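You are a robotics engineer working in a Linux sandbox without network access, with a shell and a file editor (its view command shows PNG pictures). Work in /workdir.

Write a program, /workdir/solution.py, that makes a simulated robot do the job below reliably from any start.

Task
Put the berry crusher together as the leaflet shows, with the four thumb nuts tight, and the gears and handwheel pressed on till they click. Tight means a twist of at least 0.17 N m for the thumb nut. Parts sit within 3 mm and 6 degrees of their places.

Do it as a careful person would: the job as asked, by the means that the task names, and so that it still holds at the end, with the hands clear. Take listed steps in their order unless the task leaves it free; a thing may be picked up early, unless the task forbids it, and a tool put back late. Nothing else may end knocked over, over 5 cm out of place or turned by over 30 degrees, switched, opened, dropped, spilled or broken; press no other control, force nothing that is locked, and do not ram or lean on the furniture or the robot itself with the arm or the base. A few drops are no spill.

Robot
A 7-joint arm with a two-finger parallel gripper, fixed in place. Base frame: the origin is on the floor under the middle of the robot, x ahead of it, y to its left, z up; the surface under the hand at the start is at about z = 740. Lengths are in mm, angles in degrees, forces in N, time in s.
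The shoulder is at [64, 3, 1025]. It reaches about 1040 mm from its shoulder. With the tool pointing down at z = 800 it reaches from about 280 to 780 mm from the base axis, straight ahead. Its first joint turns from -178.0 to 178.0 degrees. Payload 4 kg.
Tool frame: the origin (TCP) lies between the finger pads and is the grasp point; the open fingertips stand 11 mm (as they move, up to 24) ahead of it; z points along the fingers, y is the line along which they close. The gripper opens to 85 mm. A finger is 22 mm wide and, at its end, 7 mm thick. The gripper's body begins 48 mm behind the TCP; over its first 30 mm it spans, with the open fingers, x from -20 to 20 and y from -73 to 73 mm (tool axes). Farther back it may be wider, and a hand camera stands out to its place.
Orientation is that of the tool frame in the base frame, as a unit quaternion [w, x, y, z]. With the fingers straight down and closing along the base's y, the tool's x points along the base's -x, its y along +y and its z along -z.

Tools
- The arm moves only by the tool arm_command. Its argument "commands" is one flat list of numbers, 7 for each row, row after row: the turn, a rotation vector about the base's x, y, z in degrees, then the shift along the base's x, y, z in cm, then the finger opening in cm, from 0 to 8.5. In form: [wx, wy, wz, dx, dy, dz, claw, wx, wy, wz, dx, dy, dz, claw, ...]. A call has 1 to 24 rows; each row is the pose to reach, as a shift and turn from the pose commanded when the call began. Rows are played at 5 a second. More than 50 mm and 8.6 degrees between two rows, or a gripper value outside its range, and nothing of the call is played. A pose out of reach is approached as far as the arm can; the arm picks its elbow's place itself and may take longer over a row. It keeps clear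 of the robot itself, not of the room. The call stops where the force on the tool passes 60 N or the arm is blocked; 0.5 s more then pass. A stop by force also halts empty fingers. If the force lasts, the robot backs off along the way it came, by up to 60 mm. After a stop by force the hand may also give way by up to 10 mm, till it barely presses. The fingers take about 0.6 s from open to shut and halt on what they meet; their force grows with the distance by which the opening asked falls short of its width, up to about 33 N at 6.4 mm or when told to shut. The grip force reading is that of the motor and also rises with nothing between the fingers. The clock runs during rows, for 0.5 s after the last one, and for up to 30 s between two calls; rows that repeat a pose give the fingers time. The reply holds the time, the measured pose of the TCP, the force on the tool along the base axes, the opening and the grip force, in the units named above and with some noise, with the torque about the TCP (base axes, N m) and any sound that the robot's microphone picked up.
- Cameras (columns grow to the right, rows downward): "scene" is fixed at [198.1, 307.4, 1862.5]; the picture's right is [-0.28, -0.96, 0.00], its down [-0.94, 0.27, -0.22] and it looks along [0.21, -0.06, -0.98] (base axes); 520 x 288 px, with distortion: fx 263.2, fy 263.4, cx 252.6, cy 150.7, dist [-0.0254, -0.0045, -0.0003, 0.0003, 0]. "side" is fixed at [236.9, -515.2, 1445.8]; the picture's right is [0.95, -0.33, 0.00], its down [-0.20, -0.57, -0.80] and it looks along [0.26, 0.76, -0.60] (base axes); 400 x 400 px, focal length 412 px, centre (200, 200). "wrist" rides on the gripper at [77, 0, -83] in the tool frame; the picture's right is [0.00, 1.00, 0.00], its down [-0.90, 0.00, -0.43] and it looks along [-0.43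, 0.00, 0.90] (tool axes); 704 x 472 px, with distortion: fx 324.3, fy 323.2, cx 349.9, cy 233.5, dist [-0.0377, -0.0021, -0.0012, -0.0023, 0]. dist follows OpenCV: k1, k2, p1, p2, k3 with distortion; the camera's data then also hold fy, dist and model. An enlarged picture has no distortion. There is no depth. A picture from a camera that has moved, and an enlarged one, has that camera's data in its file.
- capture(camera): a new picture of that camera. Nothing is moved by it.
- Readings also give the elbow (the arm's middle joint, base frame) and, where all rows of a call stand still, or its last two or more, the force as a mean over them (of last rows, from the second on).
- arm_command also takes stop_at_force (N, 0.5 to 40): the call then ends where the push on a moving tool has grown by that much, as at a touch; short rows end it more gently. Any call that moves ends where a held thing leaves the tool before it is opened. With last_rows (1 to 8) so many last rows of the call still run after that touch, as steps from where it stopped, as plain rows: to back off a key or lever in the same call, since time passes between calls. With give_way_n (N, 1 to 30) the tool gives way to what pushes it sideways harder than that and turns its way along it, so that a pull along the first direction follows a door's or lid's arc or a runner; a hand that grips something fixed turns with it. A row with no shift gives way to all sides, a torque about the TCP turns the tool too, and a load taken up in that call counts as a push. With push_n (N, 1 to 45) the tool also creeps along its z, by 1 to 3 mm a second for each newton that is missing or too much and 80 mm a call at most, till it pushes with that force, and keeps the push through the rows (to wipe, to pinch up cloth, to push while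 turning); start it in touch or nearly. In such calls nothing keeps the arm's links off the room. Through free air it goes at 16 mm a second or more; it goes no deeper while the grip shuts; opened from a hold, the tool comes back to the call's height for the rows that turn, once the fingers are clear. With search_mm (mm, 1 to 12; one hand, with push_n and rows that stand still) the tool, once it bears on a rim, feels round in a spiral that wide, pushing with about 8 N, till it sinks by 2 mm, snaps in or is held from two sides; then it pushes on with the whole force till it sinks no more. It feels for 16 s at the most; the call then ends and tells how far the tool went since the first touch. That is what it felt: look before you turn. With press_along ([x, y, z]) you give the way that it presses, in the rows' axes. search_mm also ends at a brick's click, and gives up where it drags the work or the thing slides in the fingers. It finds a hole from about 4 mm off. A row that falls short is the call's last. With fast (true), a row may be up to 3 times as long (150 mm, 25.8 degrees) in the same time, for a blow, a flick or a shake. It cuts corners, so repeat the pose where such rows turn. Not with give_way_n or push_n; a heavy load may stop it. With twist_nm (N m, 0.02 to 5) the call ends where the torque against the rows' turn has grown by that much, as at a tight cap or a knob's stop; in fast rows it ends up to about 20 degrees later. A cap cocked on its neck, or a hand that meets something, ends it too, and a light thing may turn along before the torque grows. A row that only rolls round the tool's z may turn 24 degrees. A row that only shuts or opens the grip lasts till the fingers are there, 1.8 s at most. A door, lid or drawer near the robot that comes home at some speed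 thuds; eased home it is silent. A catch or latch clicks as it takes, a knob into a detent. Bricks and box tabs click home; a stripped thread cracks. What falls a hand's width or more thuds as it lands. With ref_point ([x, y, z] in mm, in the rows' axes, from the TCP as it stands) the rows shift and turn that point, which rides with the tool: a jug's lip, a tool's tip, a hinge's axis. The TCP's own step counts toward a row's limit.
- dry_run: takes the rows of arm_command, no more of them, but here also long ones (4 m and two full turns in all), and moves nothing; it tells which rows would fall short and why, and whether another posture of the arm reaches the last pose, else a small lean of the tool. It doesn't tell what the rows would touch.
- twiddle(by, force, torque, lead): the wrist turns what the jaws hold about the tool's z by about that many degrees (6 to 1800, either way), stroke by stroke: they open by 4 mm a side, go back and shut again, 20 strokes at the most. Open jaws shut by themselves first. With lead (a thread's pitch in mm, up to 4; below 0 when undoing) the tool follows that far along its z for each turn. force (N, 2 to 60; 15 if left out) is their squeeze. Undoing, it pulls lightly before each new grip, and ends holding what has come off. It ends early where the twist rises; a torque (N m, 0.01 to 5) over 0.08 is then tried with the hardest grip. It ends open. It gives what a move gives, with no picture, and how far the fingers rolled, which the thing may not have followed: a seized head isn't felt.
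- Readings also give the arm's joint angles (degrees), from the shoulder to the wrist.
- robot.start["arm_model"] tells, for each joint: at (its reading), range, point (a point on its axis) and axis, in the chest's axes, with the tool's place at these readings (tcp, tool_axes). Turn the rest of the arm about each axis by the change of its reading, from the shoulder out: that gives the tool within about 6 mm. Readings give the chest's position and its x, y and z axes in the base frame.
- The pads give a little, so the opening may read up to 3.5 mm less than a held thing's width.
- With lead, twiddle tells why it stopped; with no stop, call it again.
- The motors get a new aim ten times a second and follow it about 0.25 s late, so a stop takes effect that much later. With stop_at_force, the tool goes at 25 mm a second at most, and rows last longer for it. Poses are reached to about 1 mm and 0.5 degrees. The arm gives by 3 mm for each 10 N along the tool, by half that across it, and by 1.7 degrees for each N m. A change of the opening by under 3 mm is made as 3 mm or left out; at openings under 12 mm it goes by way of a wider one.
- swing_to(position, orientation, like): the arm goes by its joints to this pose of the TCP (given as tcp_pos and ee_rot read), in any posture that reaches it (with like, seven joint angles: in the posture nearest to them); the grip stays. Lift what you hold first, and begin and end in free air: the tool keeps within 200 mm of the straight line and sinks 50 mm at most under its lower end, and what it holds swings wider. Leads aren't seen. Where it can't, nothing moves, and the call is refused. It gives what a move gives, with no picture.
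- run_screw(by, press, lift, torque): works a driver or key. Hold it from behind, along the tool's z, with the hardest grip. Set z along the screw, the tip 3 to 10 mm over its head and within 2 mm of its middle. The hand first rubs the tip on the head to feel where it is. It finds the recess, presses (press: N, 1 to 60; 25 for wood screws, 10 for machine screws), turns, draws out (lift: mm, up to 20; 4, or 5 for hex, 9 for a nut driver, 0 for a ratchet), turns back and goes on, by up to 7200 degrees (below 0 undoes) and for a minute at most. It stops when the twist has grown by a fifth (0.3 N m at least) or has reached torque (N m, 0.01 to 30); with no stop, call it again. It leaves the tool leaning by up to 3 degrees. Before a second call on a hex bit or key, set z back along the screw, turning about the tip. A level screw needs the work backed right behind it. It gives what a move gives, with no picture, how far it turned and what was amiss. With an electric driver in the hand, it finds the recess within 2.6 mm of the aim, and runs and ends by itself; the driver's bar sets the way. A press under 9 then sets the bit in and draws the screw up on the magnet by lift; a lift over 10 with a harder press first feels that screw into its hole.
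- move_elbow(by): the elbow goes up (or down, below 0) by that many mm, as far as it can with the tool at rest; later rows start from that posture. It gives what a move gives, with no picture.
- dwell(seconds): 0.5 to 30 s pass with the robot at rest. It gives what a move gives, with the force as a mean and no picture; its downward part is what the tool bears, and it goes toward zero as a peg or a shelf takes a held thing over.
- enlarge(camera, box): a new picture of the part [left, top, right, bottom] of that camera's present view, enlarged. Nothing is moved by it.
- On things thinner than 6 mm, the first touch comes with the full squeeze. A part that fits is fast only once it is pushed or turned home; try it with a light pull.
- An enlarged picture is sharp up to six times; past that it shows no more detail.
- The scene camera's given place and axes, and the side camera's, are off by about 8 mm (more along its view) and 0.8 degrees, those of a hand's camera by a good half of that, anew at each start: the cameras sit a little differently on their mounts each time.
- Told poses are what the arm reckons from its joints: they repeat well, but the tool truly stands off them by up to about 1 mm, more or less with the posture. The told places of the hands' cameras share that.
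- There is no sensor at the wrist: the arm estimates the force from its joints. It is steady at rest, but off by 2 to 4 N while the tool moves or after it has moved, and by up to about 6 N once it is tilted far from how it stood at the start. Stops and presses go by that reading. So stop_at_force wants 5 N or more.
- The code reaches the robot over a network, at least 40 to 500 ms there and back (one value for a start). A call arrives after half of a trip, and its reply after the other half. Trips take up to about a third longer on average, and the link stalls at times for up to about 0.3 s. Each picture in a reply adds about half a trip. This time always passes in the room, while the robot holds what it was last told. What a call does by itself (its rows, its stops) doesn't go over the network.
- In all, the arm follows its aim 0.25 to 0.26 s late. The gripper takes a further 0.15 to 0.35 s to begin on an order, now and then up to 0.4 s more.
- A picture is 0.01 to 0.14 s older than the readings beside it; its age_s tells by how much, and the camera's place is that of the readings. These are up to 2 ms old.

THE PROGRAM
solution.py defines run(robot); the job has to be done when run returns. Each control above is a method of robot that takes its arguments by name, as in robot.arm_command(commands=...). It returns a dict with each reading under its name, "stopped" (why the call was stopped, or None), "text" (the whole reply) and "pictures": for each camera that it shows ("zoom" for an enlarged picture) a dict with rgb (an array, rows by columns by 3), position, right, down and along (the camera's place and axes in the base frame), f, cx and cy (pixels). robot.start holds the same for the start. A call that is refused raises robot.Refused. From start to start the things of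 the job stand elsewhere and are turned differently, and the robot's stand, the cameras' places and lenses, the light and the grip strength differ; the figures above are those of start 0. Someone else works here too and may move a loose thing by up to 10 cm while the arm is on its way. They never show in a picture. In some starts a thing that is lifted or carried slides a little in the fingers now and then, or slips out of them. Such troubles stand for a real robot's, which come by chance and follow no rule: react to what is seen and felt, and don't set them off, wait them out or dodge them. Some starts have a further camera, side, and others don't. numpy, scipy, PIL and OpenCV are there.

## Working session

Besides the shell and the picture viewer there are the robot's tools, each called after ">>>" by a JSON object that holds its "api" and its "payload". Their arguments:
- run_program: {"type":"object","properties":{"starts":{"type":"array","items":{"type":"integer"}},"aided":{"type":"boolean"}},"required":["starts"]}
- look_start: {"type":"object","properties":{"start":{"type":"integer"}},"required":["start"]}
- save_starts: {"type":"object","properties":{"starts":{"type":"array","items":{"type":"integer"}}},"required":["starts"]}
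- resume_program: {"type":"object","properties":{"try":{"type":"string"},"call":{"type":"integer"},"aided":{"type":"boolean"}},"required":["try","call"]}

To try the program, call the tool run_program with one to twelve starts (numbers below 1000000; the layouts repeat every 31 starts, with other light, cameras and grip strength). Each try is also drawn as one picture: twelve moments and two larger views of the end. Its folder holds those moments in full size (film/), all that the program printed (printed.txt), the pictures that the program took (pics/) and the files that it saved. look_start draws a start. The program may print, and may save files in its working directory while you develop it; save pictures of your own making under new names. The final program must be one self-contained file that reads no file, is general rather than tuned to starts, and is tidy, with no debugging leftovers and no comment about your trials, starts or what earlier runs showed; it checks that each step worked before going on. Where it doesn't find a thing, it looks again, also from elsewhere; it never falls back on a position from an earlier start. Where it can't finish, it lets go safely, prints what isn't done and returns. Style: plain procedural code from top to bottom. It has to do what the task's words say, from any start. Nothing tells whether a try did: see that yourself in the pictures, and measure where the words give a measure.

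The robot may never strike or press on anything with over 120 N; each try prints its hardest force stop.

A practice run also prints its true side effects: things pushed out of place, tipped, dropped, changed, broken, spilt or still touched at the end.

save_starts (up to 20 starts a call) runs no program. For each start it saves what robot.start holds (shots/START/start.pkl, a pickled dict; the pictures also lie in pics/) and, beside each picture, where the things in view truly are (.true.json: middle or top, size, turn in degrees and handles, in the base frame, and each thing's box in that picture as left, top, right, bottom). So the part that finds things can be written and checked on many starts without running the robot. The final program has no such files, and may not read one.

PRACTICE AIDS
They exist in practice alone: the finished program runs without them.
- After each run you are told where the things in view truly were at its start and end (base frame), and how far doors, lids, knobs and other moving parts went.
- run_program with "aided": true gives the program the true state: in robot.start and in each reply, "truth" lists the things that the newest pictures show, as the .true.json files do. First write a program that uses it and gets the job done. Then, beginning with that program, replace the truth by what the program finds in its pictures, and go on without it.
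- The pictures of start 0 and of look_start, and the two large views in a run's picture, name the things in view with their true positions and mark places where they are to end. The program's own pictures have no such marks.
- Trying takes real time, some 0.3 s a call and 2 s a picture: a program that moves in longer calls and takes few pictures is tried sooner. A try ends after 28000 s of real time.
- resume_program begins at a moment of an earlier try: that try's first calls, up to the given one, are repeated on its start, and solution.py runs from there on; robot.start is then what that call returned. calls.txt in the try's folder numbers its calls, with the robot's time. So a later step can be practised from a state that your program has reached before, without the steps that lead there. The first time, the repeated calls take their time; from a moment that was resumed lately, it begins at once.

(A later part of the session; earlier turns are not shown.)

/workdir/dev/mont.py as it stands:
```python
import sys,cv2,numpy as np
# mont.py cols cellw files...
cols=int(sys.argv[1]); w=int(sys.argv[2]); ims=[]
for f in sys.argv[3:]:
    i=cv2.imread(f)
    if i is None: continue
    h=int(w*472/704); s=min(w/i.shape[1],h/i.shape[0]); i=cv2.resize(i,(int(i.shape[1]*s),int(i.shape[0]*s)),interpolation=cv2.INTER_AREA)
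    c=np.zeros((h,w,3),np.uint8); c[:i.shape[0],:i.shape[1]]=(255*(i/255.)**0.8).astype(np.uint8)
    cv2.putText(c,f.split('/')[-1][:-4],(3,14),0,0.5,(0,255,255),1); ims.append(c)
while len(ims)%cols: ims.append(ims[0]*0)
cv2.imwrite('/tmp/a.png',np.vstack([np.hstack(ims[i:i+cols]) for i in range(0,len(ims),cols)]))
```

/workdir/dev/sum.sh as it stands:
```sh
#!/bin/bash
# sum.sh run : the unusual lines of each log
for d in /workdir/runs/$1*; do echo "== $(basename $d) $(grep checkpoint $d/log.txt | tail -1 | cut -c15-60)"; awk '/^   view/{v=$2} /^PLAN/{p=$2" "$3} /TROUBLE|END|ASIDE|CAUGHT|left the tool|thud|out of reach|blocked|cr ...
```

>>> {"api": "run_program", "payload": {"starts": [32,33,34,35,36,37,38,39,40,41,42,43]}}

```text
start 32: the program ran to its end; ended at 439 s after 251 calls; force stops 0; side effects: none; picture: runs/019_start32/film.png
truly, at the start (base frame, mm): juice pan middle [442.0, 538.0, 760.0], turned -60.0 degrees; bronze bearing middle [459.0, 62.0, 753.0], turned -21.0 degrees; bronze bearing middle [304.0, 463.0, 753.0], turned -118.0 degrees; bronze bearing middle [175.0, 547.0, 753.0], turned 47.0 degrees; bronze bearing middle [271.0, 352.0, 753.0], turned 164.0 degrees; splash guard middle [140.0, 428.0, 764.0], turned -50.0 degrees; clamp bar middle [335.0, 212.0, 751.0], turned 33.0 degrees; splash guard middle [175.0, 457.0, 764.0], turned -50.0 degrees; clamp bar middle [426.0, 211.0, 751.0], turned 54.0 degrees; red roller middle [578.0, 64.0, 759.0], turned 51.0 degrees; blue roller middle [630.0, 106.0, 759.0], turned 46.0 degrees; hopper middle [273.0, 629.0, 784.0], turned 55.0 degrees; thumb nut middle [208.0, 309.0, 750.0], turned -62.0 degrees; thumb nut middle [431.0, 116.0, 750.0], turned -31.0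 degrees; thumb nut middle [698.0, 249.0, 750.0], turned 107.0 degrees; thumb nut middle [860.0, 78.0, 750.0], turned -67.0 degrees
truly, at the end (base frame, mm): juice pan middle [489.0, 318.0, 765.0], turned 135.0 degrees; bronze bearing middle [455.0, 382.0, 823.0], turned 135.0 degrees; bronze bearing middle [409.0, 395.0, 761.0], turned -132.0 degrees; bronze bearing middle [551.0, 286.0, 823.0], turned -45.0 degrees; bronze bearing middle [425.0, 352.0, 823.0], turned 135.0 degrees; splash guard middle [140.0, 428.0, 764.0], turned -50.0 degrees; clamp bar middle [335.0, 212.0, 751.0], turned 33.0 degrees; splash guard middle [175.0, 457.0, 764.0], turned -50.0 degrees; clamp bar middle [426.0, 211.0, 751.0], turned 54.0 degrees; red roller middle [578.0, 64.0, 759.0], turned 51.0 degrees; blue roller middle [630.0, 106.0, 759.0], turned 46.0 degrees; hopper middle [273.0, 629.0, 784.0], turned 55.0 degrees; thumb nut middle [208.0, 309.0, 750.0], turned -62.0 degrees; thumb nut middle [431.0, 116.0, 750.0], turned -31.0 degrees; thumb nut middle [698.0, 249.0, 750.0], turned 107.0 degrees; thumb nut middle [860.0, 78.0, 750.0], turned -67.0 degrees
END 4 no bearing was found

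start 33: the program did not end by itself; ended at 83 s after 43 calls; force stops 0; side effects: none; picture: runs/019_start33/film.png
truly, at the start (base frame, mm): juice pan middle [401.0, 425.0, 760.0], turned -34.0 degrees; bronze bearing middle [304.0, 296.0, 753.0], turned -154.0 degrees; bronze bearing middle [134.0, 345.0, 753.0], turned -101.0 degrees; bronze bearing middle [382.0, 99.0, 753.0], turned 117.0 degrees; bronze bearing middle [619.0, 532.0, 753.0], turned -164.0 degrees; splash guard middle [206.0, 400.0, 764.0], turned -7.0 degrees; clamp bar middle [392.0, 152.0, 751.0], turned 45.0 degrees; splash guard middle [212.0, 446.0, 764.0], turned -7.0 degrees; clamp bar middle [622.0, 396.0, 751.0], turned 17.0 degrees; red roller middle [584.0, 37.0, 759.0], turned 34.0 degrees; blue roller middle [665.0, 82.0, 759.0], turned 45.0 degrees; hopper middle [242.0, 660.0, 784.0], turned -133.0 degrees; thumb nut middle [396.0, 246.0, 750.0], turned -31.0 degrees; thumb nut middle [633.0, 204.0, 750.0], turned -107.0 degrees; thumb nut middle [543.0, -70.0, 750.0], turned -115.0 degrees; thumb nut middle [708.0, -45.0, 750.0], turned 166.0 degrees
truly, at the end (base frame, mm): juice pan middle [401.0, 425.0, 760.0], turned -34.0 degrees; bronze bearing middle [304.0, 296.0, 753.0], turned -154.0 degrees; bronze bearing middle [134.0, 345.0, 753.0], turned -101.0 degrees; bronze bearing middle [382.0, 99.0, 753.0], turned 117.0 degrees; bronze bearing middle [619.0, 532.0, 753.0], turned -164.0 degrees; splash guard middle [206.0, 400.0, 764.0], turned -7.0 degrees; clamp bar middle [392.0, 152.0, 751.0], turned 45.0 degrees; splash guard middle [212.0, 446.0, 764.0], turned -7.0 degrees; clamp bar middle [622.0, 396.0, 751.0], turned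 17.0 degrees; red roller middle [584.0, 37.0, 759.0], turned 34.0 degrees; blue roller middle [665.0, 82.0, 759.0], turned 45.0 degrees; hopper middle [242.0, 660.0, 784.0], turned -133.0 degrees; thumb nut middle [396.0, 246.0, 750.0], turned -31.0 degrees; thumb nut middle [633.0, 204.0, 750.0], turned -107.0 degrees; thumb nut middle [543.0, -70.0, 750.0], turned -115.0 degrees; thumb nut middle [708.0, -45.0, 750.0], turned 166.0 degrees

start 34: the program ran to its end; ended at 1476 s after 492 calls; force stops 0; side effects: none; picture: runs/019_start34/film.png
truly, at the start (base frame, mm): juice pan middle [403.0, 633.0, 760.0], turned 54.0 degrees; bronze bearing middle [378.0, 269.0, 753.0], turned -109.0 degrees; bronze bearing middle [380.0, 509.0, 753.0], turned 4.0 degrees; bronze bearing middle [259.0, 381.0, 753.0], turned 40.0 degrees; bronze bearing middle [362.0, 148.0, 753.0], turned 35.0 degrees; splash guard middle [86.0, 453.0, 764.0], turned -58.0 degrees; clamp bar middle [270.0, 244.0, 751.0], turned 47.0 degrees; splash guard middle [125.0, 477.0, 764.0], turned -58.0 degrees; clamp bar middle [527.0, 485.0, 751.0], turned -145.0 degrees; red roller middle [545.0, 45.0, 759.0], turned 50.0 degrees; blue roller middle [587.0, 127.0, 759.0], turned 38.0 degrees; hopper middle [160.0, 668.0, 784.0], turned 107.0 degrees; thumb nut middle [705.0, 189.0, 750.0], turned 39.0 degrees; thumb nut middle [621.0, 322.0, 750.0], turned 2.0 degrees; thumb nut middle [396.0, 192.0, 750.0], turned -32.0 degrees; thumb nut middle [475.0, 27.0, 750.0], turned -101.0 degrees
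truly, at the end (base frame, mm): juice pan middle [452.0, 355.0, 765.0], turned -45.0 degrees; bronze bearing middle [485.0, 290.0, 823.0], turned 135.0 degrees; bronze bearing middle [419.0, 417.0, 823.0], turned -45.0 degrees; bronze bearing middle [389.0, 387.0, 823.0], turned -45.0 degrees; bronze bearing middle [516.0, 321.0, 823.0], turned 135.0 degrees; splash guard middle [485.0, 387.0, 816.0], turned 135.0 degrees; clamp bar middle [501.0, 305.0, 848.0], turned 135.0 degrees; splash guard middle [418.0, 321.0, 816.0], turned 135.0 degrees; clamp bar middle [405.0, 402.0, 848.0], turned 135.0 degrees; red roller middle [452.0, 324.0, 830.0], turned 45.0 degrees; blue roller middle [475.0, 361.0, 830.0], turned -135.0 degrees; hopper middle [160.0, 668.0, 784.0], turned 107.0 degrees; thumb nut middle [460.0, 265.0, 868.0], turned 55.0 degrees; thumb nut middle [542.0, 347.0, 868.0], turned 20.0 degrees; thumb nut middle [363.0, 361.0, 868.0], turned -22.0 degrees; thumb nut middle [445.0, 443.0, 868.0], turned -88.0 degrees
END 14 the nut is not on its seat

start 35: the program ran to its end; ended at 1604 s after 595 calls; force stops 0; side effects: none; picture: runs/019_start35/film.png
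truly, at the start (base frame, mm): juice pan middle [494.0, 509.0, 760.0], turned 164.0 degrees; bronze bearing middle [72.0, 430.0, 753.0], turned -122.0 degrees; bronze bearing middle [351.0, 425.0, 753.0], turned -166.0 degrees; bronze bearing middle [350.0, 125.0, 753.0], turned -109.0 degrees; bronze bearing middle [105.0, 390.0, 753.0], turned -39.0 degrees; splash guard middle [281.0, 349.0, 764.0], turned -61.0 degrees; clamp bar middle [411.0, 132.0, 751.0], turned 45.0 degrees; splash guard middle [321.0, 371.0, 764.0], turned -61.0 degrees; clamp bar middle [450.0, 187.0, 751.0], turned 65.0 degrees; red roller middle [625.0, -26.0, 759.0], turned 30.0 degrees; blue roller middle [664.0, 62.0, 759.0], turned 50.0 degrees; hopper middle [300.0, 633.0, 784.0], turned -98.0 degrees; thumb nut middle [549.0, 138.0, 750.0], turned -173.0 degrees; thumb nut middle [513.0, -58.0, 750.0], turned 115.0 degrees; thumb nut middle [338.0, 244.0, 750.0], turned -26.0 degrees; thumb nut middle [625.0, -162.0, 750.0], turned 141.0 degrees
truly, at the end (base frame, mm): juice pan middle [523.0, 282.0, 765.0], turned -45.0 degrees; bronze bearing middle [491.0, 347.0, 823.0], turned 135.0 degrees; bronze bearing middle [556.0, 220.0, 823.0], turned -45.0 degrees; bronze bearing middle [587.0, 250.0, 823.0], turned 135.0 degrees; bronze bearing middle [460.0, 316.0, 823.0], turned -45.0 degrees; splash guard middle [557.0, 315.0, 816.0], turned 135.0 degrees; clamp bar middle [476.0, 331.0, 848.0], turned -45.0 degrees; splash guard middle [489.0, 250.0, 816.0], turned -45.0 degrees; clamp bar middle [571.0, 234.0, 848.0], turned -45.0 degrees; red roller middle [522.0, 254.0, 829.0], turned 45.0 degrees; blue roller middle [546.0, 291.0, 829.0], turned -135.0 degrees;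 hopper middle [525.0, 283.0, 897.0], turned 135.0 degrees; thumb nut middle [530.0, 194.0, 868.0], turned 155.0 degrees; thumb nut middle [612.0, 276.0, 868.0], turned 127.0 degrees; thumb nut middle [516.0, 372.0, 868.0], turned -69.0 degrees; thumb nut middle [434.0, 290.0, 868.0], turned 151.0 degrees
all done

start 36: the program ran to its end; ended at 655 s after 334 calls; force stops 0; side effects: none; picture: runs/019_start36/film.png
truly, at the start (base frame, mm): juice pan middle [322.0, 496.0, 760.0], turned -55.0 degrees; bronze bearing middle [441.0, 182.0, 753.0], turned -159.0 degrees; bronze bearing middle [225.0, 365.0, 753.0], turned 29.0 degrees; bronze bearing middle [248.0, 302.0, 753.0], turned 8.0 degrees; bronze bearing middle [449.0, 576.0, 753.0], turned -137.0 degrees; splash guard middle [155.0, 431.0, 764.0], turned -37.0 degrees; clamp bar middle [299.0, 197.0, 751.0], turned 52.0 degrees; splash guard middle [183.0, 468.0, 764.0], turned -37.0 degrees; clamp bar middle [366.0, 281.0, 751.0], turned 43.0 degrees; red roller middle [580.0, 64.0, 759.0], turned 48.0 degrees; blue roller middle [603.0, 137.0, 759.0], turned 47.0 degrees; hopper middle [194.0, 667.0, 784.0], turned 12.0 degrees; thumb nut middle [608.0, 313.0, 750.0], turned 3.0 degrees; thumb nut middle [501.0, 58.0, 750.0], turned 94.0 degrees; thumb nut middle [554.0, 268.0, 750.0], turned -60.0 degrees; thumb nut middle [450.0, 36.0, 750.0], turned -15.0 degrees
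truly, at the end (base frame, mm): juice pan middle [452.0, 353.0, 765.0], turned 135.0 degrees; bronze bearing middle [516.0, 321.0, 823.0], turned 135.0 degrees; bronze bearing middle [389.0, 386.0, 823.0], turned -45.0 degrees; bronze bearing middle [420.0, 417.0, 823.0], turned -45.0 degrees; bronze bearing middle [485.0, 291.0, 823.0], turned 135.0 degrees; splash guard middle [419.0, 320.0, 816.0], turned 135.0 degrees; clamp bar middle [404.0, 402.0, 848.0], turned -45.0 degrees; splash guard middle [485.0, 388.0, 816.0], turned 135.0 degrees; clamp bar middle [366.0, 281.0, 751.0], turned 43.0 degrees; red roller middle [452.0, 324.0, 829.0], turned 45.0 degrees; blue roller middle [475.0, 361.0, 829.0], turned -135.0 degrees; hopper middle [194.0, 667.0, 784.0], turned 12.0 degrees; thumb nut middle [608.0, 313.0, 750.0], turned 3.0 degrees; thumb nut middle [501.0, 58.0, 750.0], turned 94.0 degrees; thumb nut middle [554.0, 268.0, 750.0], turned -60.0 degrees; thumb nut middle [450.0, 36.0, 750.0], turned -15.0 degrees
END 10 the bar cannot be reached

start 37: the program ran to its end; ended at 374 s after 227 calls; force stops 0; side effects: none; picture: runs/019_start37/film.png
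truly, at the start (base frame, mm): juice pan middle [746.0, 259.0, 760.0], turned -11.0 degrees; bronze bearing middle [688.0, 405.0, 753.0], turned 11.0 degrees; bronze bearing middle [439.0, 192.0, 753.0], turned 119.0 degrees; bronze bearing middle [600.0, 447.0, 753.0], turned -138.0 degrees; bronze bearing middle [596.0, 370.0, 753.0], turned -72.0 degrees; splash guard middle [366.0, 561.0, 764.0], turned -62.0 degrees; clamp bar middle [436.0, 425.0, 751.0], turned -77.0 degrees; splash guard middle [407.0, 582.0, 764.0], turned -62.0 degrees; clamp bar middle [363.0, 33.0, 751.0], turned 164.0 degrees; red roller middle [445.0, -64.0, 759.0], turned -4.0 degrees; blue roller middle [526.0, -32.0, 759.0], turned 0.0 degrees; hopper middle [694.0, 654.0, 784.0], turned -56.0 degrees; thumb nut middle [628.0, -205.0, 750.0], turned -117.0 degrees; thumb nut middle [369.0, 284.0, 750.0], turned 151.0 degrees; thumb nut middle [479.0, 108.0, 750.0], turned -31.0 degrees; thumb nut middle [423.0, 288.0, 750.0], turned -24.0 degrees
truly, at the end (base frame, mm): juice pan middle [571.0, 230.0, 765.0], turned 90.0 degrees; bronze bearing middle [592.0, 162.0, 823.0], turned -90.0 degrees; bronze bearing middle [592.0, 298.0, 823.0], turned 90.0 degrees; bronze bearing middle [549.0, 298.0, 823.0], turned 89.0 degrees; bronze bearing middle [548.0, 162.0, 823.0], turned -91.0 degrees; splash guard middle [366.0, 561.0, 764.0], turned -62.0 degrees; clamp bar middle [436.0, 425.0, 751.0], turned -77.0 degrees; splash guard middle [407.0, 582.0, 764.0], turned -62.0 degrees; clamp bar middle [363.0, 33.0, 751.0], turned 164.0 degrees; red roller middle [548.0, 209.0, 829.0], turned -1.0 degrees; blue roller middle [592.0, 219.0, 829.0], turned 180.0 degrees; hopper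 middle [694.0, 654.0, 784.0], turned -56.0 degrees; thumb nut middle [628.0, -205.0, 750.0], turned -117.0 degrees; thumb nut middle [369.0, 284.0, 750.0], turned 151.0 degrees; thumb nut middle [479.0, 108.0, 750.0], turned -31.0 degrees; thumb nut middle [423.0, 288.0, 750.0], turned -24.0 degrees
END 6 the red roller is not on its seat

start 38: the program ran to its end; ended at 1616 s after 591 calls; force stops 0; side effects: none; picture: runs/019_start38/film.png
truly, at the start (base frame, mm): juice pan middle [764.0, 333.0, 760.0], turned 76.0 degrees; bronze bearing middle [503.0, 307.0, 753.0], turned -43.0 degrees; bronze bearing middle [399.0, 512.0, 753.0], turned -25.0 degrees; bronze bearing middle [477.0, 48.0, 753.0], turned 62.0 degrees; bronze bearing middle [397.0, 422.0, 753.0], turned -174.0 degrees; splash guard middle [471.0, 455.0, 764.0], turned -117.0 degrees; clamp bar middle [434.0, 173.0, 751.0], turned 0.0 degrees; splash guard middle [512.0, 435.0, 764.0], turned -117.0 degrees; clamp bar middle [504.0, 195.0, 751.0], turned -15.0 degrees; red roller middle [500.0, -88.0, 759.0], turned -2.0 degrees; blue roller middle [570.0, -78.0, 759.0], turned 5.0 degrees; hopper middle [684.0, 507.0, 784.0], turned -173.0 degrees; thumb nut middle [369.0, 246.0, 750.0], turned 146.0 degrees; thumb nut middle [422.0, -82.0, 750.0], turned 65.0 degrees; thumb nut middle [399.0, 312.0, 750.0], turned 10.0 degrees; thumb nut middle [419.0, 10.0, 750.0], turned -127.0 degrees
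truly, at the end (base frame, mm): juice pan middle [619.0, 179.0, 765.0], turned -90.0 degrees; bronze bearing middle [598.0, 112.0, 823.0], turned -90.0 degrees; bronze bearing middle [598.0, 248.0, 823.0], turned -90.0 degrees; bronze bearing middle [642.0, 248.0, 823.0], turned 90.0 degrees; bronze bearing middle [642.0, 112.0, 823.0], turned 90.0 degrees; splash guard middle [573.0, 181.0, 816.0], turned -90.0 degrees; clamp bar middle [620.0, 248.0, 848.0], turned -90.0 degrees; splash guard middle [667.0, 181.0, 816.0], turned 90.0 degrees; clamp bar middle [620.0, 111.0, 848.0], turned -90.0 degrees; red roller middle [598.0, 160.0, 829.0], turned 0.0 degrees; blue roller middle [642.0, 170.0, 829.0], turned -180.0 degrees; hopper middle [619.0, 181.0, 897.0], turned 90.0 degrees; thumb nut middle [678.0, 112.0, 868.0], turned 110.0 degrees; thumb nut middle [562.0, 248.0, 868.0], turned 27.0 degrees; thumb nut middle [562.0, 112.0, 868.0], turned -1.0 degrees; thumb nut middle [678.0, 248.0, 868.0], turned -160.0 degrees
all done

start 39: the program did not end by itself; ended at 91 s after 42 calls; force stops 0; side effects: none; picture: runs/019_start39/film.png
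truly, at the start (base frame, mm): juice pan middle [632.0, 509.0, 760.0], turned -51.0 degrees; bronze bearing middle [272.0, 209.0, 753.0], turned 102.0 degrees; bronze bearing middle [196.0, 321.0, 753.0], turned 11.0 degrees; bronze bearing middle [298.0, 393.0, 753.0], turned -151.0 degrees; bronze bearing middle [434.0, 99.0, 753.0], turned 46.0 degrees; splash guard middle [155.0, 436.0, 764.0], turned -24.0 degrees; clamp bar middle [345.0, 214.0, 751.0], turned 49.0 degrees; splash guard middle [174.0, 478.0, 764.0], turned -24.0 degrees; clamp bar middle [389.0, 257.0, 751.0], turned 41.0 degrees; red roller middle [538.0, 97.0, 759.0], turned 37.0 degrees; blue roller middle [613.0, 131.0, 759.0], turned 47.0 degrees; hopper middle [260.0, 600.0, 784.0], turned -100.0 degrees; thumb nut middle [491.0, 29.0, 750.0], turned -56.0 degrees; thumb nut middle [637.0, -133.0, 750.0], turned 57.0 degrees; thumb nut middle [688.0, 134.0, 750.0], turned 123.0 degrees; thumb nut middle [534.0, -10.0, 750.0], turned -30.0 degrees
truly, at the end (base frame, mm): juice pan middle [632.0, 509.0, 760.0], turned -51.0 degrees; bronze bearing middle [272.0, 209.0, 753.0], turned 102.0 degrees; bronze bearing middle [196.0, 321.0, 753.0], turned 11.0 degrees; bronze bearing middle [298.0, 393.0, 753.0], turned -151.0 degrees; bronze bearing middle [434.0, 99.0, 753.0], turned 46.0 degrees; splash guard middle [155.0, 436.0, 764.0], turned -24.0 degrees; clamp bar middle [345.0, 214.0, 751.0], turned 49.0 degrees; splash guard middle [174.0, 478.0, 764.0], turned -24.0 degrees; clamp bar middle [389.0, 257.0, 751.0], turned 41.0 degrees; red roller middle [538.0, 97.0, 759.0], turned 37.0 degrees; blue roller middle [613.0, 131.0, 759.0], turned 47.0 degrees; hopper middle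 [260.0, 600.0, 784.0], turned -100.0 degrees; thumb nut middle [491.0, 29.0, 750.0], turned -56.0 degrees; thumb nut middle [637.0, -133.0, 750.0], turned 57.0 degrees; thumb nut middle [688.0, 134.0, 750.0], turned 123.0 degrees; thumb nut middle [534.0, -10.0, 750.0], turned -30.0 degrees

start 40: the program ran to its end; ended at 1180 s after 433 calls; force stops 0; side effects: none; picture: runs/019_start40/film.png
truly, at the start (base frame, mm): juice pan middle [617.0, 529.0, 760.0], turned -52.0 degrees; bronze bearing middle [278.0, 434.0, 753.0], turned -144.0 degrees; bronze bearing middle [344.0, 156.0, 753.0], turned 126.0 degrees; bronze bearing middle [351.0, 387.0, 753.0], turned 24.0 degrees; bronze bearing middle [379.0, 235.0, 753.0], turned 86.0 degrees; splash guard middle [156.0, 515.0, 764.0], turned -80.0 degrees; clamp bar middle [252.0, 312.0, 751.0], turned -113.0 degrees; splash guard middle [201.0, 523.0, 764.0], turned -80.0 degrees; clamp bar middle [443.0, 22.0, 751.0], turned 50.0 degrees; red roller middle [576.0, 64.0, 759.0], turned 53.0 degrees; blue roller middle [605.0, 143.0, 759.0], turned 51.0 degrees; hopper middle [271.0, 683.0, 784.0], turned -126.0 degrees; thumb nut middle [440.0, 167.0, 750.0], turned -53.0 degrees; thumb nut middle [607.0, -118.0, 750.0], turned -125.0 degrees; thumb nut middle [597.0, -37.0, 750.0], turned 135.0 degrees; thumb nut middle [539.0, 0.0, 750.0], turned 86.0 degrees
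truly, at the end (base frame, mm): juice pan middle [488.0, 318.0, 765.0], turned 135.0 degrees; bronze bearing middle [425.0, 351.0, 823.0], turned 135.0 degrees; bronze bearing middle [521.0, 255.0, 823.0], turned 135.0 degrees; bronze bearing middle [551.0, 286.0, 823.0], turned -45.0 degrees; bronze bearing middle [454.0, 382.0, 823.0], turned -45.0 degrees; splash guard middle [455.0, 285.0, 816.0], turned 135.0 degrees; clamp bar middle [440.0, 366.0, 848.0], turned 135.0 degrees; splash guard middle [521.0, 351.0, 816.0], turned 135.0 degrees; clamp bar middle [537.0, 271.0, 848.0], turned -45.0 degrees; red roller middle [488.0, 288.0, 829.0], turned 45.0 degrees; blue roller middle [510.0, 326.0, 830.0], turned -135.0 degrees; hopper middle [271.0, 683.0, 784.0], turned -126.0 degrees; thumb nut middle [577.0, 311.0, 868.0], turned -36.0 degrees; thumb nut middle [399.0, 325.0, 868.0], turned -118.0 degrees; thumb nut middle [481.0, 407.0, 868.0], turned 153.0 degrees; thumb nut middle [539.0, 0.0, 750.0], turned 86.0 degrees
END 13 the nut is not on its seat

start 41: the program ran to its end; ended at 1762 s after 586 calls; force stops 0; side effects: none; picture: runs/019_start41/film.png
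truly, at the start (base frame, mm): juice pan middle [332.0, 604.0, 760.0], turned -99.0 degrees; bronze bearing middle [423.0, 210.0, 753.0], turned -148.0 degrees; bronze bearing middle [44.0, 452.0, 753.0], turned -125.0 degrees; bronze bearing middle [190.0, 379.0, 753.0], turned -41.0 degrees; bronze bearing middle [97.0, 406.0, 753.0], turned -81.0 degrees; splash guard middle [80.0, 629.0, 764.0], turned -51.0 degrees; clamp bar middle [267.0, 287.0, 751.0], turned -140.0 degrees; splash guard middle [115.0, 658.0, 764.0], turned -51.0 degrees; clamp bar middle [340.0, 291.0, 751.0], turned -126.0 degrees; red roller middle [532.0, 75.0, 759.0], turned 36.0 degrees; blue roller middle [565.0, 168.0, 759.0], turned 54.0 degrees; hopper middle [196.0, 769.0, 784.0], turned -117.0 degrees; thumb nut middle [268.0, 215.0, 750.0], turned -79.0 degrees; thumb nut middle [597.0, 359.0, 750.0], turned -146.0 degrees; thumb nut middle [343.0, 186.0, 750.0], turned 177.0 degrees; thumb nut middle [474.0, 33.0, 750.0], turned -108.0 degrees
truly, at the end (base frame, mm): juice pan middle [417.0, 389.0, 765.0], turned 135.0 degrees; bronze bearing middle [451.0, 326.0, 823.0], turned 135.0 degrees; bronze bearing middle [480.0, 357.0, 823.0], turned 135.0 degrees; bronze bearing middle [384.0, 453.0, 823.0], turned -45.0 degrees; bronze bearing middle [354.0, 423.0, 823.0], turned 135.0 degrees; splash guard middle [451.0, 423.0, 816.0], turned 135.0 degrees; clamp bar middle [465.0, 341.0, 848.0], turned 135.0 degrees; splash guard middle [384.0, 355.0, 816.0], turned 135.0 degrees; clamp bar middle [369.0, 437.0, 848.0], turned 135.0 degrees; red roller middle [416.0, 360.0, 829.0], turned 45.0 degrees; blue roller middle [439.0, 398.0, 829.0], turned -135.0 degrees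; hopper middle [417.0, 388.0, 897.0], turned 135.0 degrees; thumb nut middle [424.0, 300.0, 868.0], turned -3.0 degrees; thumb nut middle [410.0, 478.0, 868.0], turned -132.0 degrees; thumb nut middle [506.0, 382.0, 868.0], turned -105.0 degrees; thumb nut middle [328.0, 396.0, 868.0], turned -94.0 degrees
all done

start 42: the program ran to its end; ended at 1398 s after 430 calls; force stops 0; side effects: none; picture: runs/019_start42/film.png
truly, at the start (base frame, mm): juice pan middle [444.0, 595.0, 760.0], turned -36.0 degrees; bronze bearing middle [361.0, 231.0, 753.0], turned 115.0 degrees; bronze bearing middle [208.0, 526.0, 753.0], turned -89.0 degrees; bronze bearing middle [240.0, 449.0, 753.0], turned -27.0 degrees; bronze bearing middle [510.0, 515.0, 753.0], turned -161.0 degrees; splash guard middle [84.0, 459.0, 764.0], turned -40.0 degrees; clamp bar middle [208.0, 292.0, 751.0], turned 43.0 degrees; splash guard middle [114.0, 494.0, 764.0], turned -40.0 degrees; clamp bar middle [287.0, 342.0, 751.0], turned -133.0 degrees; red roller middle [490.0, 84.0, 759.0], turned 50.0 degrees; blue roller middle [591.0, 97.0, 759.0], turned 43.0 degrees; hopper middle [260.0, 743.0, 784.0], turned 165.0 degrees; thumb nut middle [603.0, 255.0, 750.0], turned 126.0 degrees; thumb nut middle [638.0, 343.0, 750.0], turned 160.0 degrees; thumb nut middle [347.0, 143.0, 750.0], turned -117.0 degrees; thumb nut middle [486.0, 3.0, 750.0], turned -91.0 degrees
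truly, at the end (base frame, mm): juice pan middle [452.0, 353.0, 765.0], turned 135.0 degrees; bronze bearing middle [485.0, 290.0, 823.0], turned 135.0 degrees; bronze bearing middle [389.0, 387.0, 823.0], turned 135.0 degrees; bronze bearing middle [419.0, 417.0, 823.0], turned -45.0 degrees; bronze bearing middle [516.0, 321.0, 823.0], turned 136.0 degrees; splash guard middle [419.0, 321.0, 816.0], turned 135.0 degrees; clamp bar middle [501.0, 306.0, 848.0], turned 135.0 degrees; splash guard middle [485.0, 388.0, 816.0], turned 135.0 degrees; clamp bar middle [404.0, 402.0, 848.0], turned 135.0 degrees; red roller middle [452.0, 324.0, 829.0], turned 45.0 degrees; blue roller middle [475.0, 361.0, 830.0], turned -135.0 degrees; hopper middle [260.0, 743.0, 784.0], turned 165.0 degrees; thumb nut middle [445.0, 443.0, 868.0], turned 143.0 degrees; thumb nut middle [542.0, 347.0, 868.0], turned 175.0 degrees; thumb nut middle [347.0, 143.0, 750.0], turned -117.0 degrees; thumb nut middle [363.0, 361.0, 868.0], turned -79.0 degrees
END 13 the nut is not on its seat

start 43: the program ran to its end; ended at 270 s after 136 calls; force stops 0; side effects: none; picture: runs/019_start43/film.png
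truly, at the start (base frame, mm): juice pan middle [299.0, 462.0, 760.0], turned -60.0 degrees; bronze bearing middle [550.0, 587.0, 753.0], turned -119.0 degrees; bronze bearing middle [54.0, 410.0, 753.0], turned -4.0 degrees; bronze bearing middle [289.0, 238.0, 753.0], turned 30.0 degrees; bronze bearing middle [330.0, 199.0, 753.0], turned 24.0 degrees; splash guard middle [100.0, 504.0, 764.0], turned -42.0 degrees; clamp bar middle [178.0, 299.0, 751.0], turned -113.0 degrees; splash guard middle [130.0, 538.0, 764.0], turned -42.0 degrees; clamp bar middle [507.0, 504.0, 751.0], turned 65.0 degrees; red roller middle [502.0, 63.0, 759.0], turned 59.0 degrees; blue roller middle [557.0, 151.0, 759.0], turned 59.0 degrees; hopper middle [215.0, 672.0, 784.0], turned -166.0 degrees; thumb nut middle [585.0, -113.0, 750.0], turned 10.0 degrees; thumb nut middle [579.0, -49.0, 750.0], turned -39.0 degrees; thumb nut middle [363.0, 264.0, 750.0], turned -164.0 degrees; thumb nut middle [669.0, 26.0, 750.0], turned -103.0 degrees
truly, at the end (base frame, mm): juice pan middle [453.0, 354.0, 765.0], turned 135.0 degrees; bronze bearing middle [550.0, 587.0, 753.0], turned -119.0 degrees; bronze bearing middle [155.0, 375.0, 750.0], turned -123.0 degrees; bronze bearing middle [289.0, 238.0, 753.0], turned 30.0 degrees; bronze bearing middle [330.0, 199.0, 753.0], turned 24.0 degrees; splash guard middle [100.0, 504.0, 764.0], turned -42.0 degrees; clamp bar middle [177.0, 296.0, 751.0], turned -112.0 degrees; splash guard middle [130.0, 538.0, 764.0], turned -42.0 degrees; clamp bar middle [507.0, 504.0, 751.0], turned 65.0 degrees; red roller middle [502.0, 63.0, 759.0], turned 59.0 degrees; blue roller middle [557.0, 151.0, 759.0], turned 59.0 degrees; hopper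 middle [215.0, 672.0, 784.0], turned -166.0 degrees; thumb nut middle [585.0, -113.0, 750.0], turned 10.0 degrees; thumb nut middle [579.0, -49.0, 750.0], turned -39.0 degrees; thumb nut middle [363.0, 264.0, 750.0], turned -164.0 degrees; thumb nut middle [669.0, 26.0, 750.0], turned -103.0 degrees
END 1 the bearing is not where it was
```

```bash
cd /workdir; dev/sum.sh 019 190 8; tail -8 runs/019_start33/printed.txt; tail -4 runs/019_start39/printed.txt; grep -c resync runs/019*/log.txt | tr '\n' ' '
```

```text
== 019_start32 s4 call 229 t 404.7 j [41.0, 44.0, 22.0, 74.0,
v50 bearing 0:    >> 138 arm_command heard: thud / stopped in row 9: the held thing left the tool; the commanded pose is now the measured one
v50 bearing 0: TROUBLE the hand did not get through (stopped in row 9: the held thing left the tool; the commanded pose is now the measured one) 0.0 [-123.58, 12.23, 188.62]
v62 bearing 0: ASIDE bearing
v97 bearing 0: TROUBLE no bearing was found 85.2 [-599.22, -294.74, 350.72]
v97 bearing 0: END no bearing was found
== 019_start33 
== 019_start34 s14 call 464 t 1255.1 j [34.0, 45.0, -2.0, 59.
v40 bearing 0: TROUBLE the bearing is not where it was 37.2 [-155.51, -117.05, 59.98]
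v159 nut 0: TROUBLE the nut is not on its seat 30.0 [67.81, -56.23, 189.88]
v159 nut 0: END the nut is not on its seat
== 019_start35 s19 call 594 t 1601.7 j [36.0, 44.0, 9.0, 50.0
v75 red roller: TROUBLE the red roller is not where it was 54.8 [281.93, -145.79, 64.85]
== 019_start36 s10 call 329 t 498.0 j [51.0, 36.0, 3.0, 80.0,
v109 bar 0: TROUBLE the bar cannot be reached 24.4 [-67.48, -0.41, 176.26]
v109 bar 0: TROUBLE the bar cannot be reached 24.4 [-66.98, -0.2, 226.66]
v109 bar 0: TROUBLE the bar cannot be reached 24.4 [-67.05, -0.55, 276.56]
v109 bar 0: TROUBLE the bar cannot be reached 24.4 [-66.84, -0.06, 326.36]
v109 bar 0: TROUBLE the bar cannot be reached 24.4 [-66.48, 0.15, 376.36]
v109 bar 0: TROUBLE the bar cannot be reached 24.4 [-66.2, 1.0, 426.16]
v109 bar 0: END the bar cannot be reached
== 019_start37 s6 call 198 t 325.7 j [28.0, 53.0, 19.0, 54.0,
v82 red roller: TROUBLE the red roller is not on its seat 44.0 [6.14, -68.01, 120.67]
v82 red roller: END the red roller is not on its seat
== 019_start38 s19 call 590 t 1613.5 j [21.0, 47.0, -33.0, 57
== 019_start39 
== 019_start40 s13 call 400 t 950.2 j [68.0, 30.0, 38.0, 94.0
v145 nut 0: TROUBLE the nut is not on its seat 30.4 [67.32, 57.71, 195.31]
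v145 nut 0: END the nut is not on its seat
== 019_start41 s19 call 585 t 1758.6 j [82.0, 28.0, 35.0, 86.
v57 bearing 0: TROUBLE the bearing is not where it was 36.4 [130.89, -122.53, 59.27]
v176 red gear:   CAUGHT [-3.39, -1.38, 0.63] 3.65 up -0.89
== 019_start42 s13 call 401 t 1156.3 j [76.0, 31.0, 42.0, 92.
v145 nut 0: TROUBLE the nut is not on its seat 30.5 [68.46, 57.88, 203.11]
v145 nut 0: END the nut is not on its seat
== 019_start43 s1 call 69 t 146.3 j [59.0, 52.0, 30.0, 68.0, 
v32 bearing 0:    >> 81 arm_command heard: thud / stopped in row 13: the held thing left the tool; the commanded pose is now the measured one
v32 bearing 0: TROUBLE the hand did not get through (stopped in row 13: the held thing left the tool; the commanded pose is now the measured one) 0.0 [-200.43, -58.84, 189.87]
v38 bearing 0:    >> 99 arm_command heard: thud / stopped in row 5: the held thing left the tool; the commanded pose is now the measured one
v38 bearing 0: TROUBLE the hand did not get through (stopped in row 5: the held thing left the tool; the commanded pose is now the measured one) 0.0 [-179.95, -154.78, 187.67]
v41 bearing 0: TROUBLE the bearing is not where it was 37.1 [-227.29, -197.26, 97.87]
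v44 bearing 0: TROUBLE the bearing is not where it was 36.8 [-225.46, -196.69, 96.87]
v47 bearing 0: TROUBLE the bearing is not where it was 37.1 [-225.45, -197.96, 97.17]
v50 bearing 0: TROUBLE the bearing is not where it was 37.1 [-225.24, -197.04, 97.87]
runs/019_start32/log.txt:0 runs/019_start33/log.txt:0 runs/019_start34/log.txt:0 runs/019_start35/log.txt:0 runs/019_start36/log.txt:0 runs/019_start37/log.txt:0 runs/019_start38/log.txt:0 runs/019_start39/log.txt:0 runs/019_start40/log.txt:0 runs/019_start41/log.txt:0 runs/019_start42/log.txt:0 runs/019_start43/log.txt:0 
```

View /workdir/runs/019_start35/film.png

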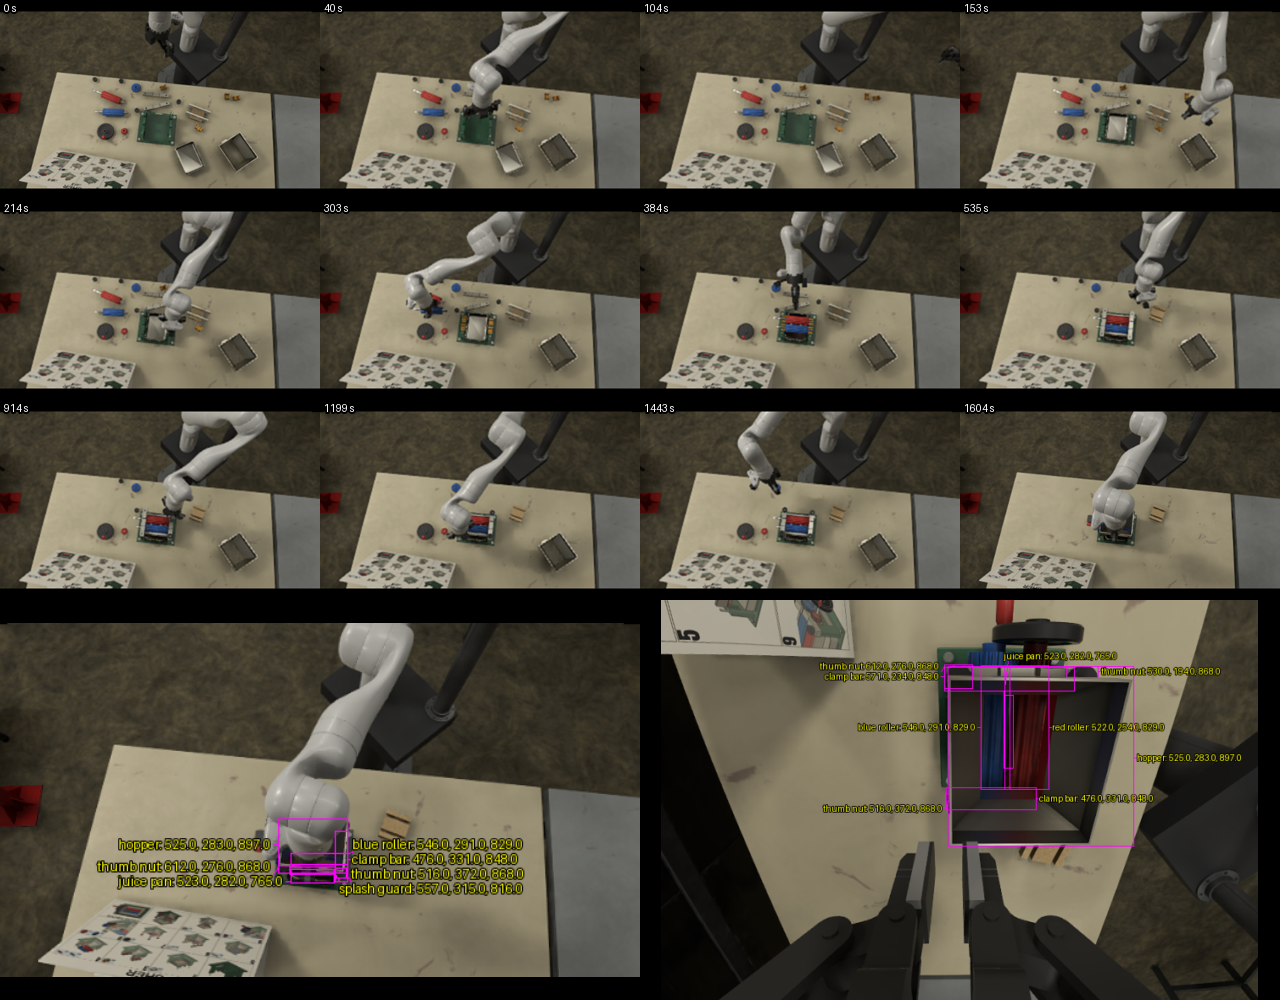

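```bash
cd /workdir && free -m; cat /sys/fs/cgroup/memory.max /sys/fs/cgroup/memory.events 2>/dev/null; tail -3 runs/019_start33/log.txt; tail -3 runs/019_start39/log.txt; grep -h "SEAT" runs/019*/log.txt | awk '{m=$NF; if (m<0.55) print}' | sort | head -50; du -sh runs; df -h /workdir | tail -1
```

```text
               total        used        free      shared  buff/cache   available
Mem:            3984         342        3090          13         782        3641
Swap:              0           0           0
red roller [196.0, -126.0, 19.0] -58 0.8 False
blue roller [230.0, -41.0, 19.0] -46 0.73 False
wheel [425.0, 66.0, 0.0] -131 0.71 False
red roller [172.0, -117.0, 19.0] -56 0.64 False
blue roller [210.0, -44.0, 19.0] -46 0.75 False
wheel [400.0, 70.0, 0.0] 9 0.72 False
  SEAT blue roller [-0.2, -0.28, -0.73] [0.02, 0.78, 0.31] 0.53
  SEAT blue roller [-0.56, -0.12, -1.63] [-0.04, 0.41, 0.2] 0.49
  SEAT blue roller [-0.98, -0.31, -2.0] [0.26, 0.95, 0.15] 0.54
  SEAT blue roller [0.09, -0.49, -1.46] [0.18, 0.61, 0.31] 0.44
  SEAT blue roller [0.19, 0.25, -0.94] [-0.07, 0.5, 0.5] 0.47
  SEAT red roller [-0.07, 0.25, -0.54] [0.28, 0.43, -0.31] 0.52
  SEAT red roller [0.13, 0.28, 2.54] [-0.4, -0.7, -0.15] 0.54
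  SEAT red roller [2.65, -0.24, 0.94] [0.37, 0.87, -0.11] 0.39
3.8G	runs
/dev/vda        252G  5.2G   76G   7% /
```

```bash
cd /workdir && for s in 34 40 42 37; do grep -B9 "not on its seat" runs/019_start$s/log.txt | head -10 | grep -v "view\|grip" | cut -c1-230; done; grep -h "SEAT nut" runs/019*/log.txt; python3 dev/mont.py 2 800 runs/019_start34/s159.jpg runs/019_start40/s145.jpg runs/019_start42/s145.jpg runs/019_start37/s082.jpg; cat dev/d3.py
```

```text
  LOWERED [0.25, -1.28, 5.95] 1.11 up -0.61
   >> 486 twiddle fingers rolled: 940.0 / strokes: 6
   >> 487 twiddle fingers rolled: 720.0 / strokes: 5
   >> 488 twiddle fingers rolled: 502.0 / strokes: 5 / stopped: the twist at the wrist rose to the torque asked for
   >> 489 twiddle fingers rolled: 1.0 / strokes: 2 / stopped: the twist at the wrist rose to the torque asked for
  frame [-0.17, -0.29, -0.35] 0.02 0.58
  SEAT nut [1.29, 0.66, -2.73] [-1.1, 1.29, 0.04] 0.95
TROUBLE the nut is not on its seat 30.0 [67.81, -56.23, 189.88]
  LOWERED [-0.06, 0.34, 6.88] 0.08 up -0.37
   >> 427 twiddle fingers rolled: 920.0 / strokes: 6
   >> 428 twiddle fingers rolled: 890.0 / strokes: 6
   >> 429 twiddle fingers rolled: 373.0 / strokes: 5 / stopped: the twist at the wrist rose to the torque asked for
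   >> 430 twiddle fingers rolled: 1.0 / strokes: 2 / stopped: the twist at the wrist rose to the torque asked for
  frame [-0.2, 0.58, -0.09] 0.0 0.6
  SEAT nut [-1.03, 1.17, -2.56] [0.17, -1.55, -0.01] 0.85
TROUBLE the nut is not on its seat 30.4 [67.32, 57.71, 195.31]
  LOWERED [-0.06, -0.38, 5.77] 0.28 up -0.3
   >> 424 twiddle fingers rolled: 910.0 / strokes: 6
   >> 425 twiddle fingers rolled: 900.0 / strokes: 6
   >> 426 twiddle fingers rolled: 373.0 / strokes: 5 / stopped: the twist at the wrist rose to the torque asked for
   >> 427 twiddle fingers rolled: 2.0 / strokes: 2 / stopped: the twist at the wrist rose to the torque asked for
  frame [0.46, -0.24, -0.17] 0.04 0.71
  SEAT nut [-1.09, 1.16, -3.08] [0.5, -1.45, 0.11] 0.92
TROUBLE the nut is not on its seat 30.5 [68.46, 57.88, 203.11]
  frame [0.65, -0.27, -0.3] -0.11 0.63
  lined [0.07, -0.82, 29.73] [-0.11, 0.1, 0.11]
  LOWERED [-0.14, -0.13, 0.45] 0.04 up -0.3
  frame [0.43, -0.65, -0.27] -0.02 0.62
  SEAT red roller [2.65, -0.24, 0.94] [0.37, 0.87, -0.11] 0.39
TROUBLE the red roller is not on its seat 44.0 [6.14, -68.01, 120.67]
  SEAT nut [-0.91, 0.62, -1.48] [-0.07, -1.04, -0.0] 0.87
  SEAT nut [1.05, 0.56, -1.66] [-2.05, 0.99, 0.02] 0.97
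  SEAT nut [-1.24, 1.02, -1.76] [0.35, -1.38, 0.15] 0.91
  SEAT nut [1.29, 0.66, -2.73] [-1.1, 1.29, 0.04] 0.95
  SEAT nut [-0.96, -0.57, -1.13] [-0.47, -0.27, 0.04] 0.89
  SEAT nut [0.8, 0.37, -1.57] [-1.22, 1.29, 0.01] 0.89
  SEAT nut [0.8, 0.56, -1.93] [-1.41, 1.45, -0.07] 0.85
  SEAT nut [0.24, 0.91, -1.84] [-1.85, -0.07, -0.09] 0.91
  SEAT nut [-0.8, -0.81, -2.09] [0.38, -1.57, -0.04] 0.88
  SEAT nut [-1.01, -0.22, -1.65] [0.01, -0.31, -0.12] 0.91
  SEAT nut [-0.8, 0.5, -2.11] [-0.69, -1.81, -0.08] 0.94
  SEAT nut [-0.7, 0.72, -1.01] [-0.65, -1.18, 0.07] 0.92
  SEAT nut [-0.82, 0.64, -1.76] [-0.14, -0.43, -0.1] 0.88
  SEAT nut [1.25, 0.4, -1.71] [-1.27, 0.45, -0.04] 0.95
  SEAT nut [-1.03, 1.17, -2.56] [0.17, -1.55, -0.01] 0.85
  SEAT nut [-1.16, -0.54, -2.03] [-0.51, 0.77, -0.14] 0.88
  SEAT nut [-0.76, 0.82, -1.44] [0.52, 0.27, 0.06] 0.92
  SEAT nut [0.56, 1.45, -2.41] [-0.49, -0.85, 0.0] 0.85
  SEAT nut [0.98, -0.62, -2.03] [0.93, 0.85, -0.02] 0.95
  SEAT nut [-1.13, 0.94, -2.48] [-0.23, -0.24, -0.01] 0.92
  SEAT nut [1.16, 0.09, -2.33] [-0.84, 1.11, 0.02] 0.93
  SEAT nut [-1.09, 1.16, -3.08] [0.5, -1.45, 0.11] 0.92
exec(open('dev/eng.py').read())
offline(0)
NM={'juice pan':'pan','bronze bearing':'bearing','splash guard':'guard','clamp bar':'bar','thumb nut':'nut'}
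rec=[]
def log(*a): rec.append(a)
for k in map(int,sys.argv[1:]):
    st=pickle.load(open(f'runs/007_start{k}/state.pkl','rb')); S.frame=F=st['frame']; S.bench=F[2,3]
    V=[rv(f'007_start{k}/',n) for n in st['survey']]
    S.tint=bench_tint([rv(f'007_start{k}/',n) for n in range(3,10)])
    S.things=[SimpleNamespace(kind=S.kinds['frame'],T=F)]
    truth=json.load(open(f'shots/{k}/pics/000_scene.true.json'))['things']
    t=time.time(); out=[]
    for kind in S.kinds.values():
        if not kind.number: continue
        rec.clear(); f=detect(kind,V,F[:3,3],620,kind.number)
        tr=[x for x in truth if NM.get(x['name'],x['name'])==kind.name]
        err=[]
        for th in f:
            c=apply(th.T,np.array([{'red roller':21,'blue roller':11}.get(kind.name,0),0,0.]))
            if tr:
                x=min(tr,key=lambda x:norm(c[:2]-x['centre'][:2])); dy=wrap(heading(th.T[:3,0])-x['yaw']+(90 if 'roller' in kind.name else 0),kind.period) if kind.period else 0
                err.append((norm(c[:2]-x['centre'][:2]),abs(dy)))
        sc=[r[3] for r in rec if not r[4]]
        out.append(f"{kind.name[:6]} {min(sc[:kind.number]+[9]):.2f}/{(sc[kind.number:]+[0])[0]:.2f}"+(f" MISS" if len(f)<kind.number else '')+(f" ERR{np.max(err,0)}" if err and (np.max(err,0)>(3,4)).any() else '')+(str(rec[0][1][:2])+str(int(wrap(rec[0][2]-heading(F[:3,0])))) if kind.name in('leaflet','wheel') and rec else ''))
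    print(k,round(time.time()-t),' | '.join(out),flush=True)
    pickle.dump([(t.kind.name,t.T) for t in S.things],open(f'/tmp/things{k}.pkl','wb'))
```

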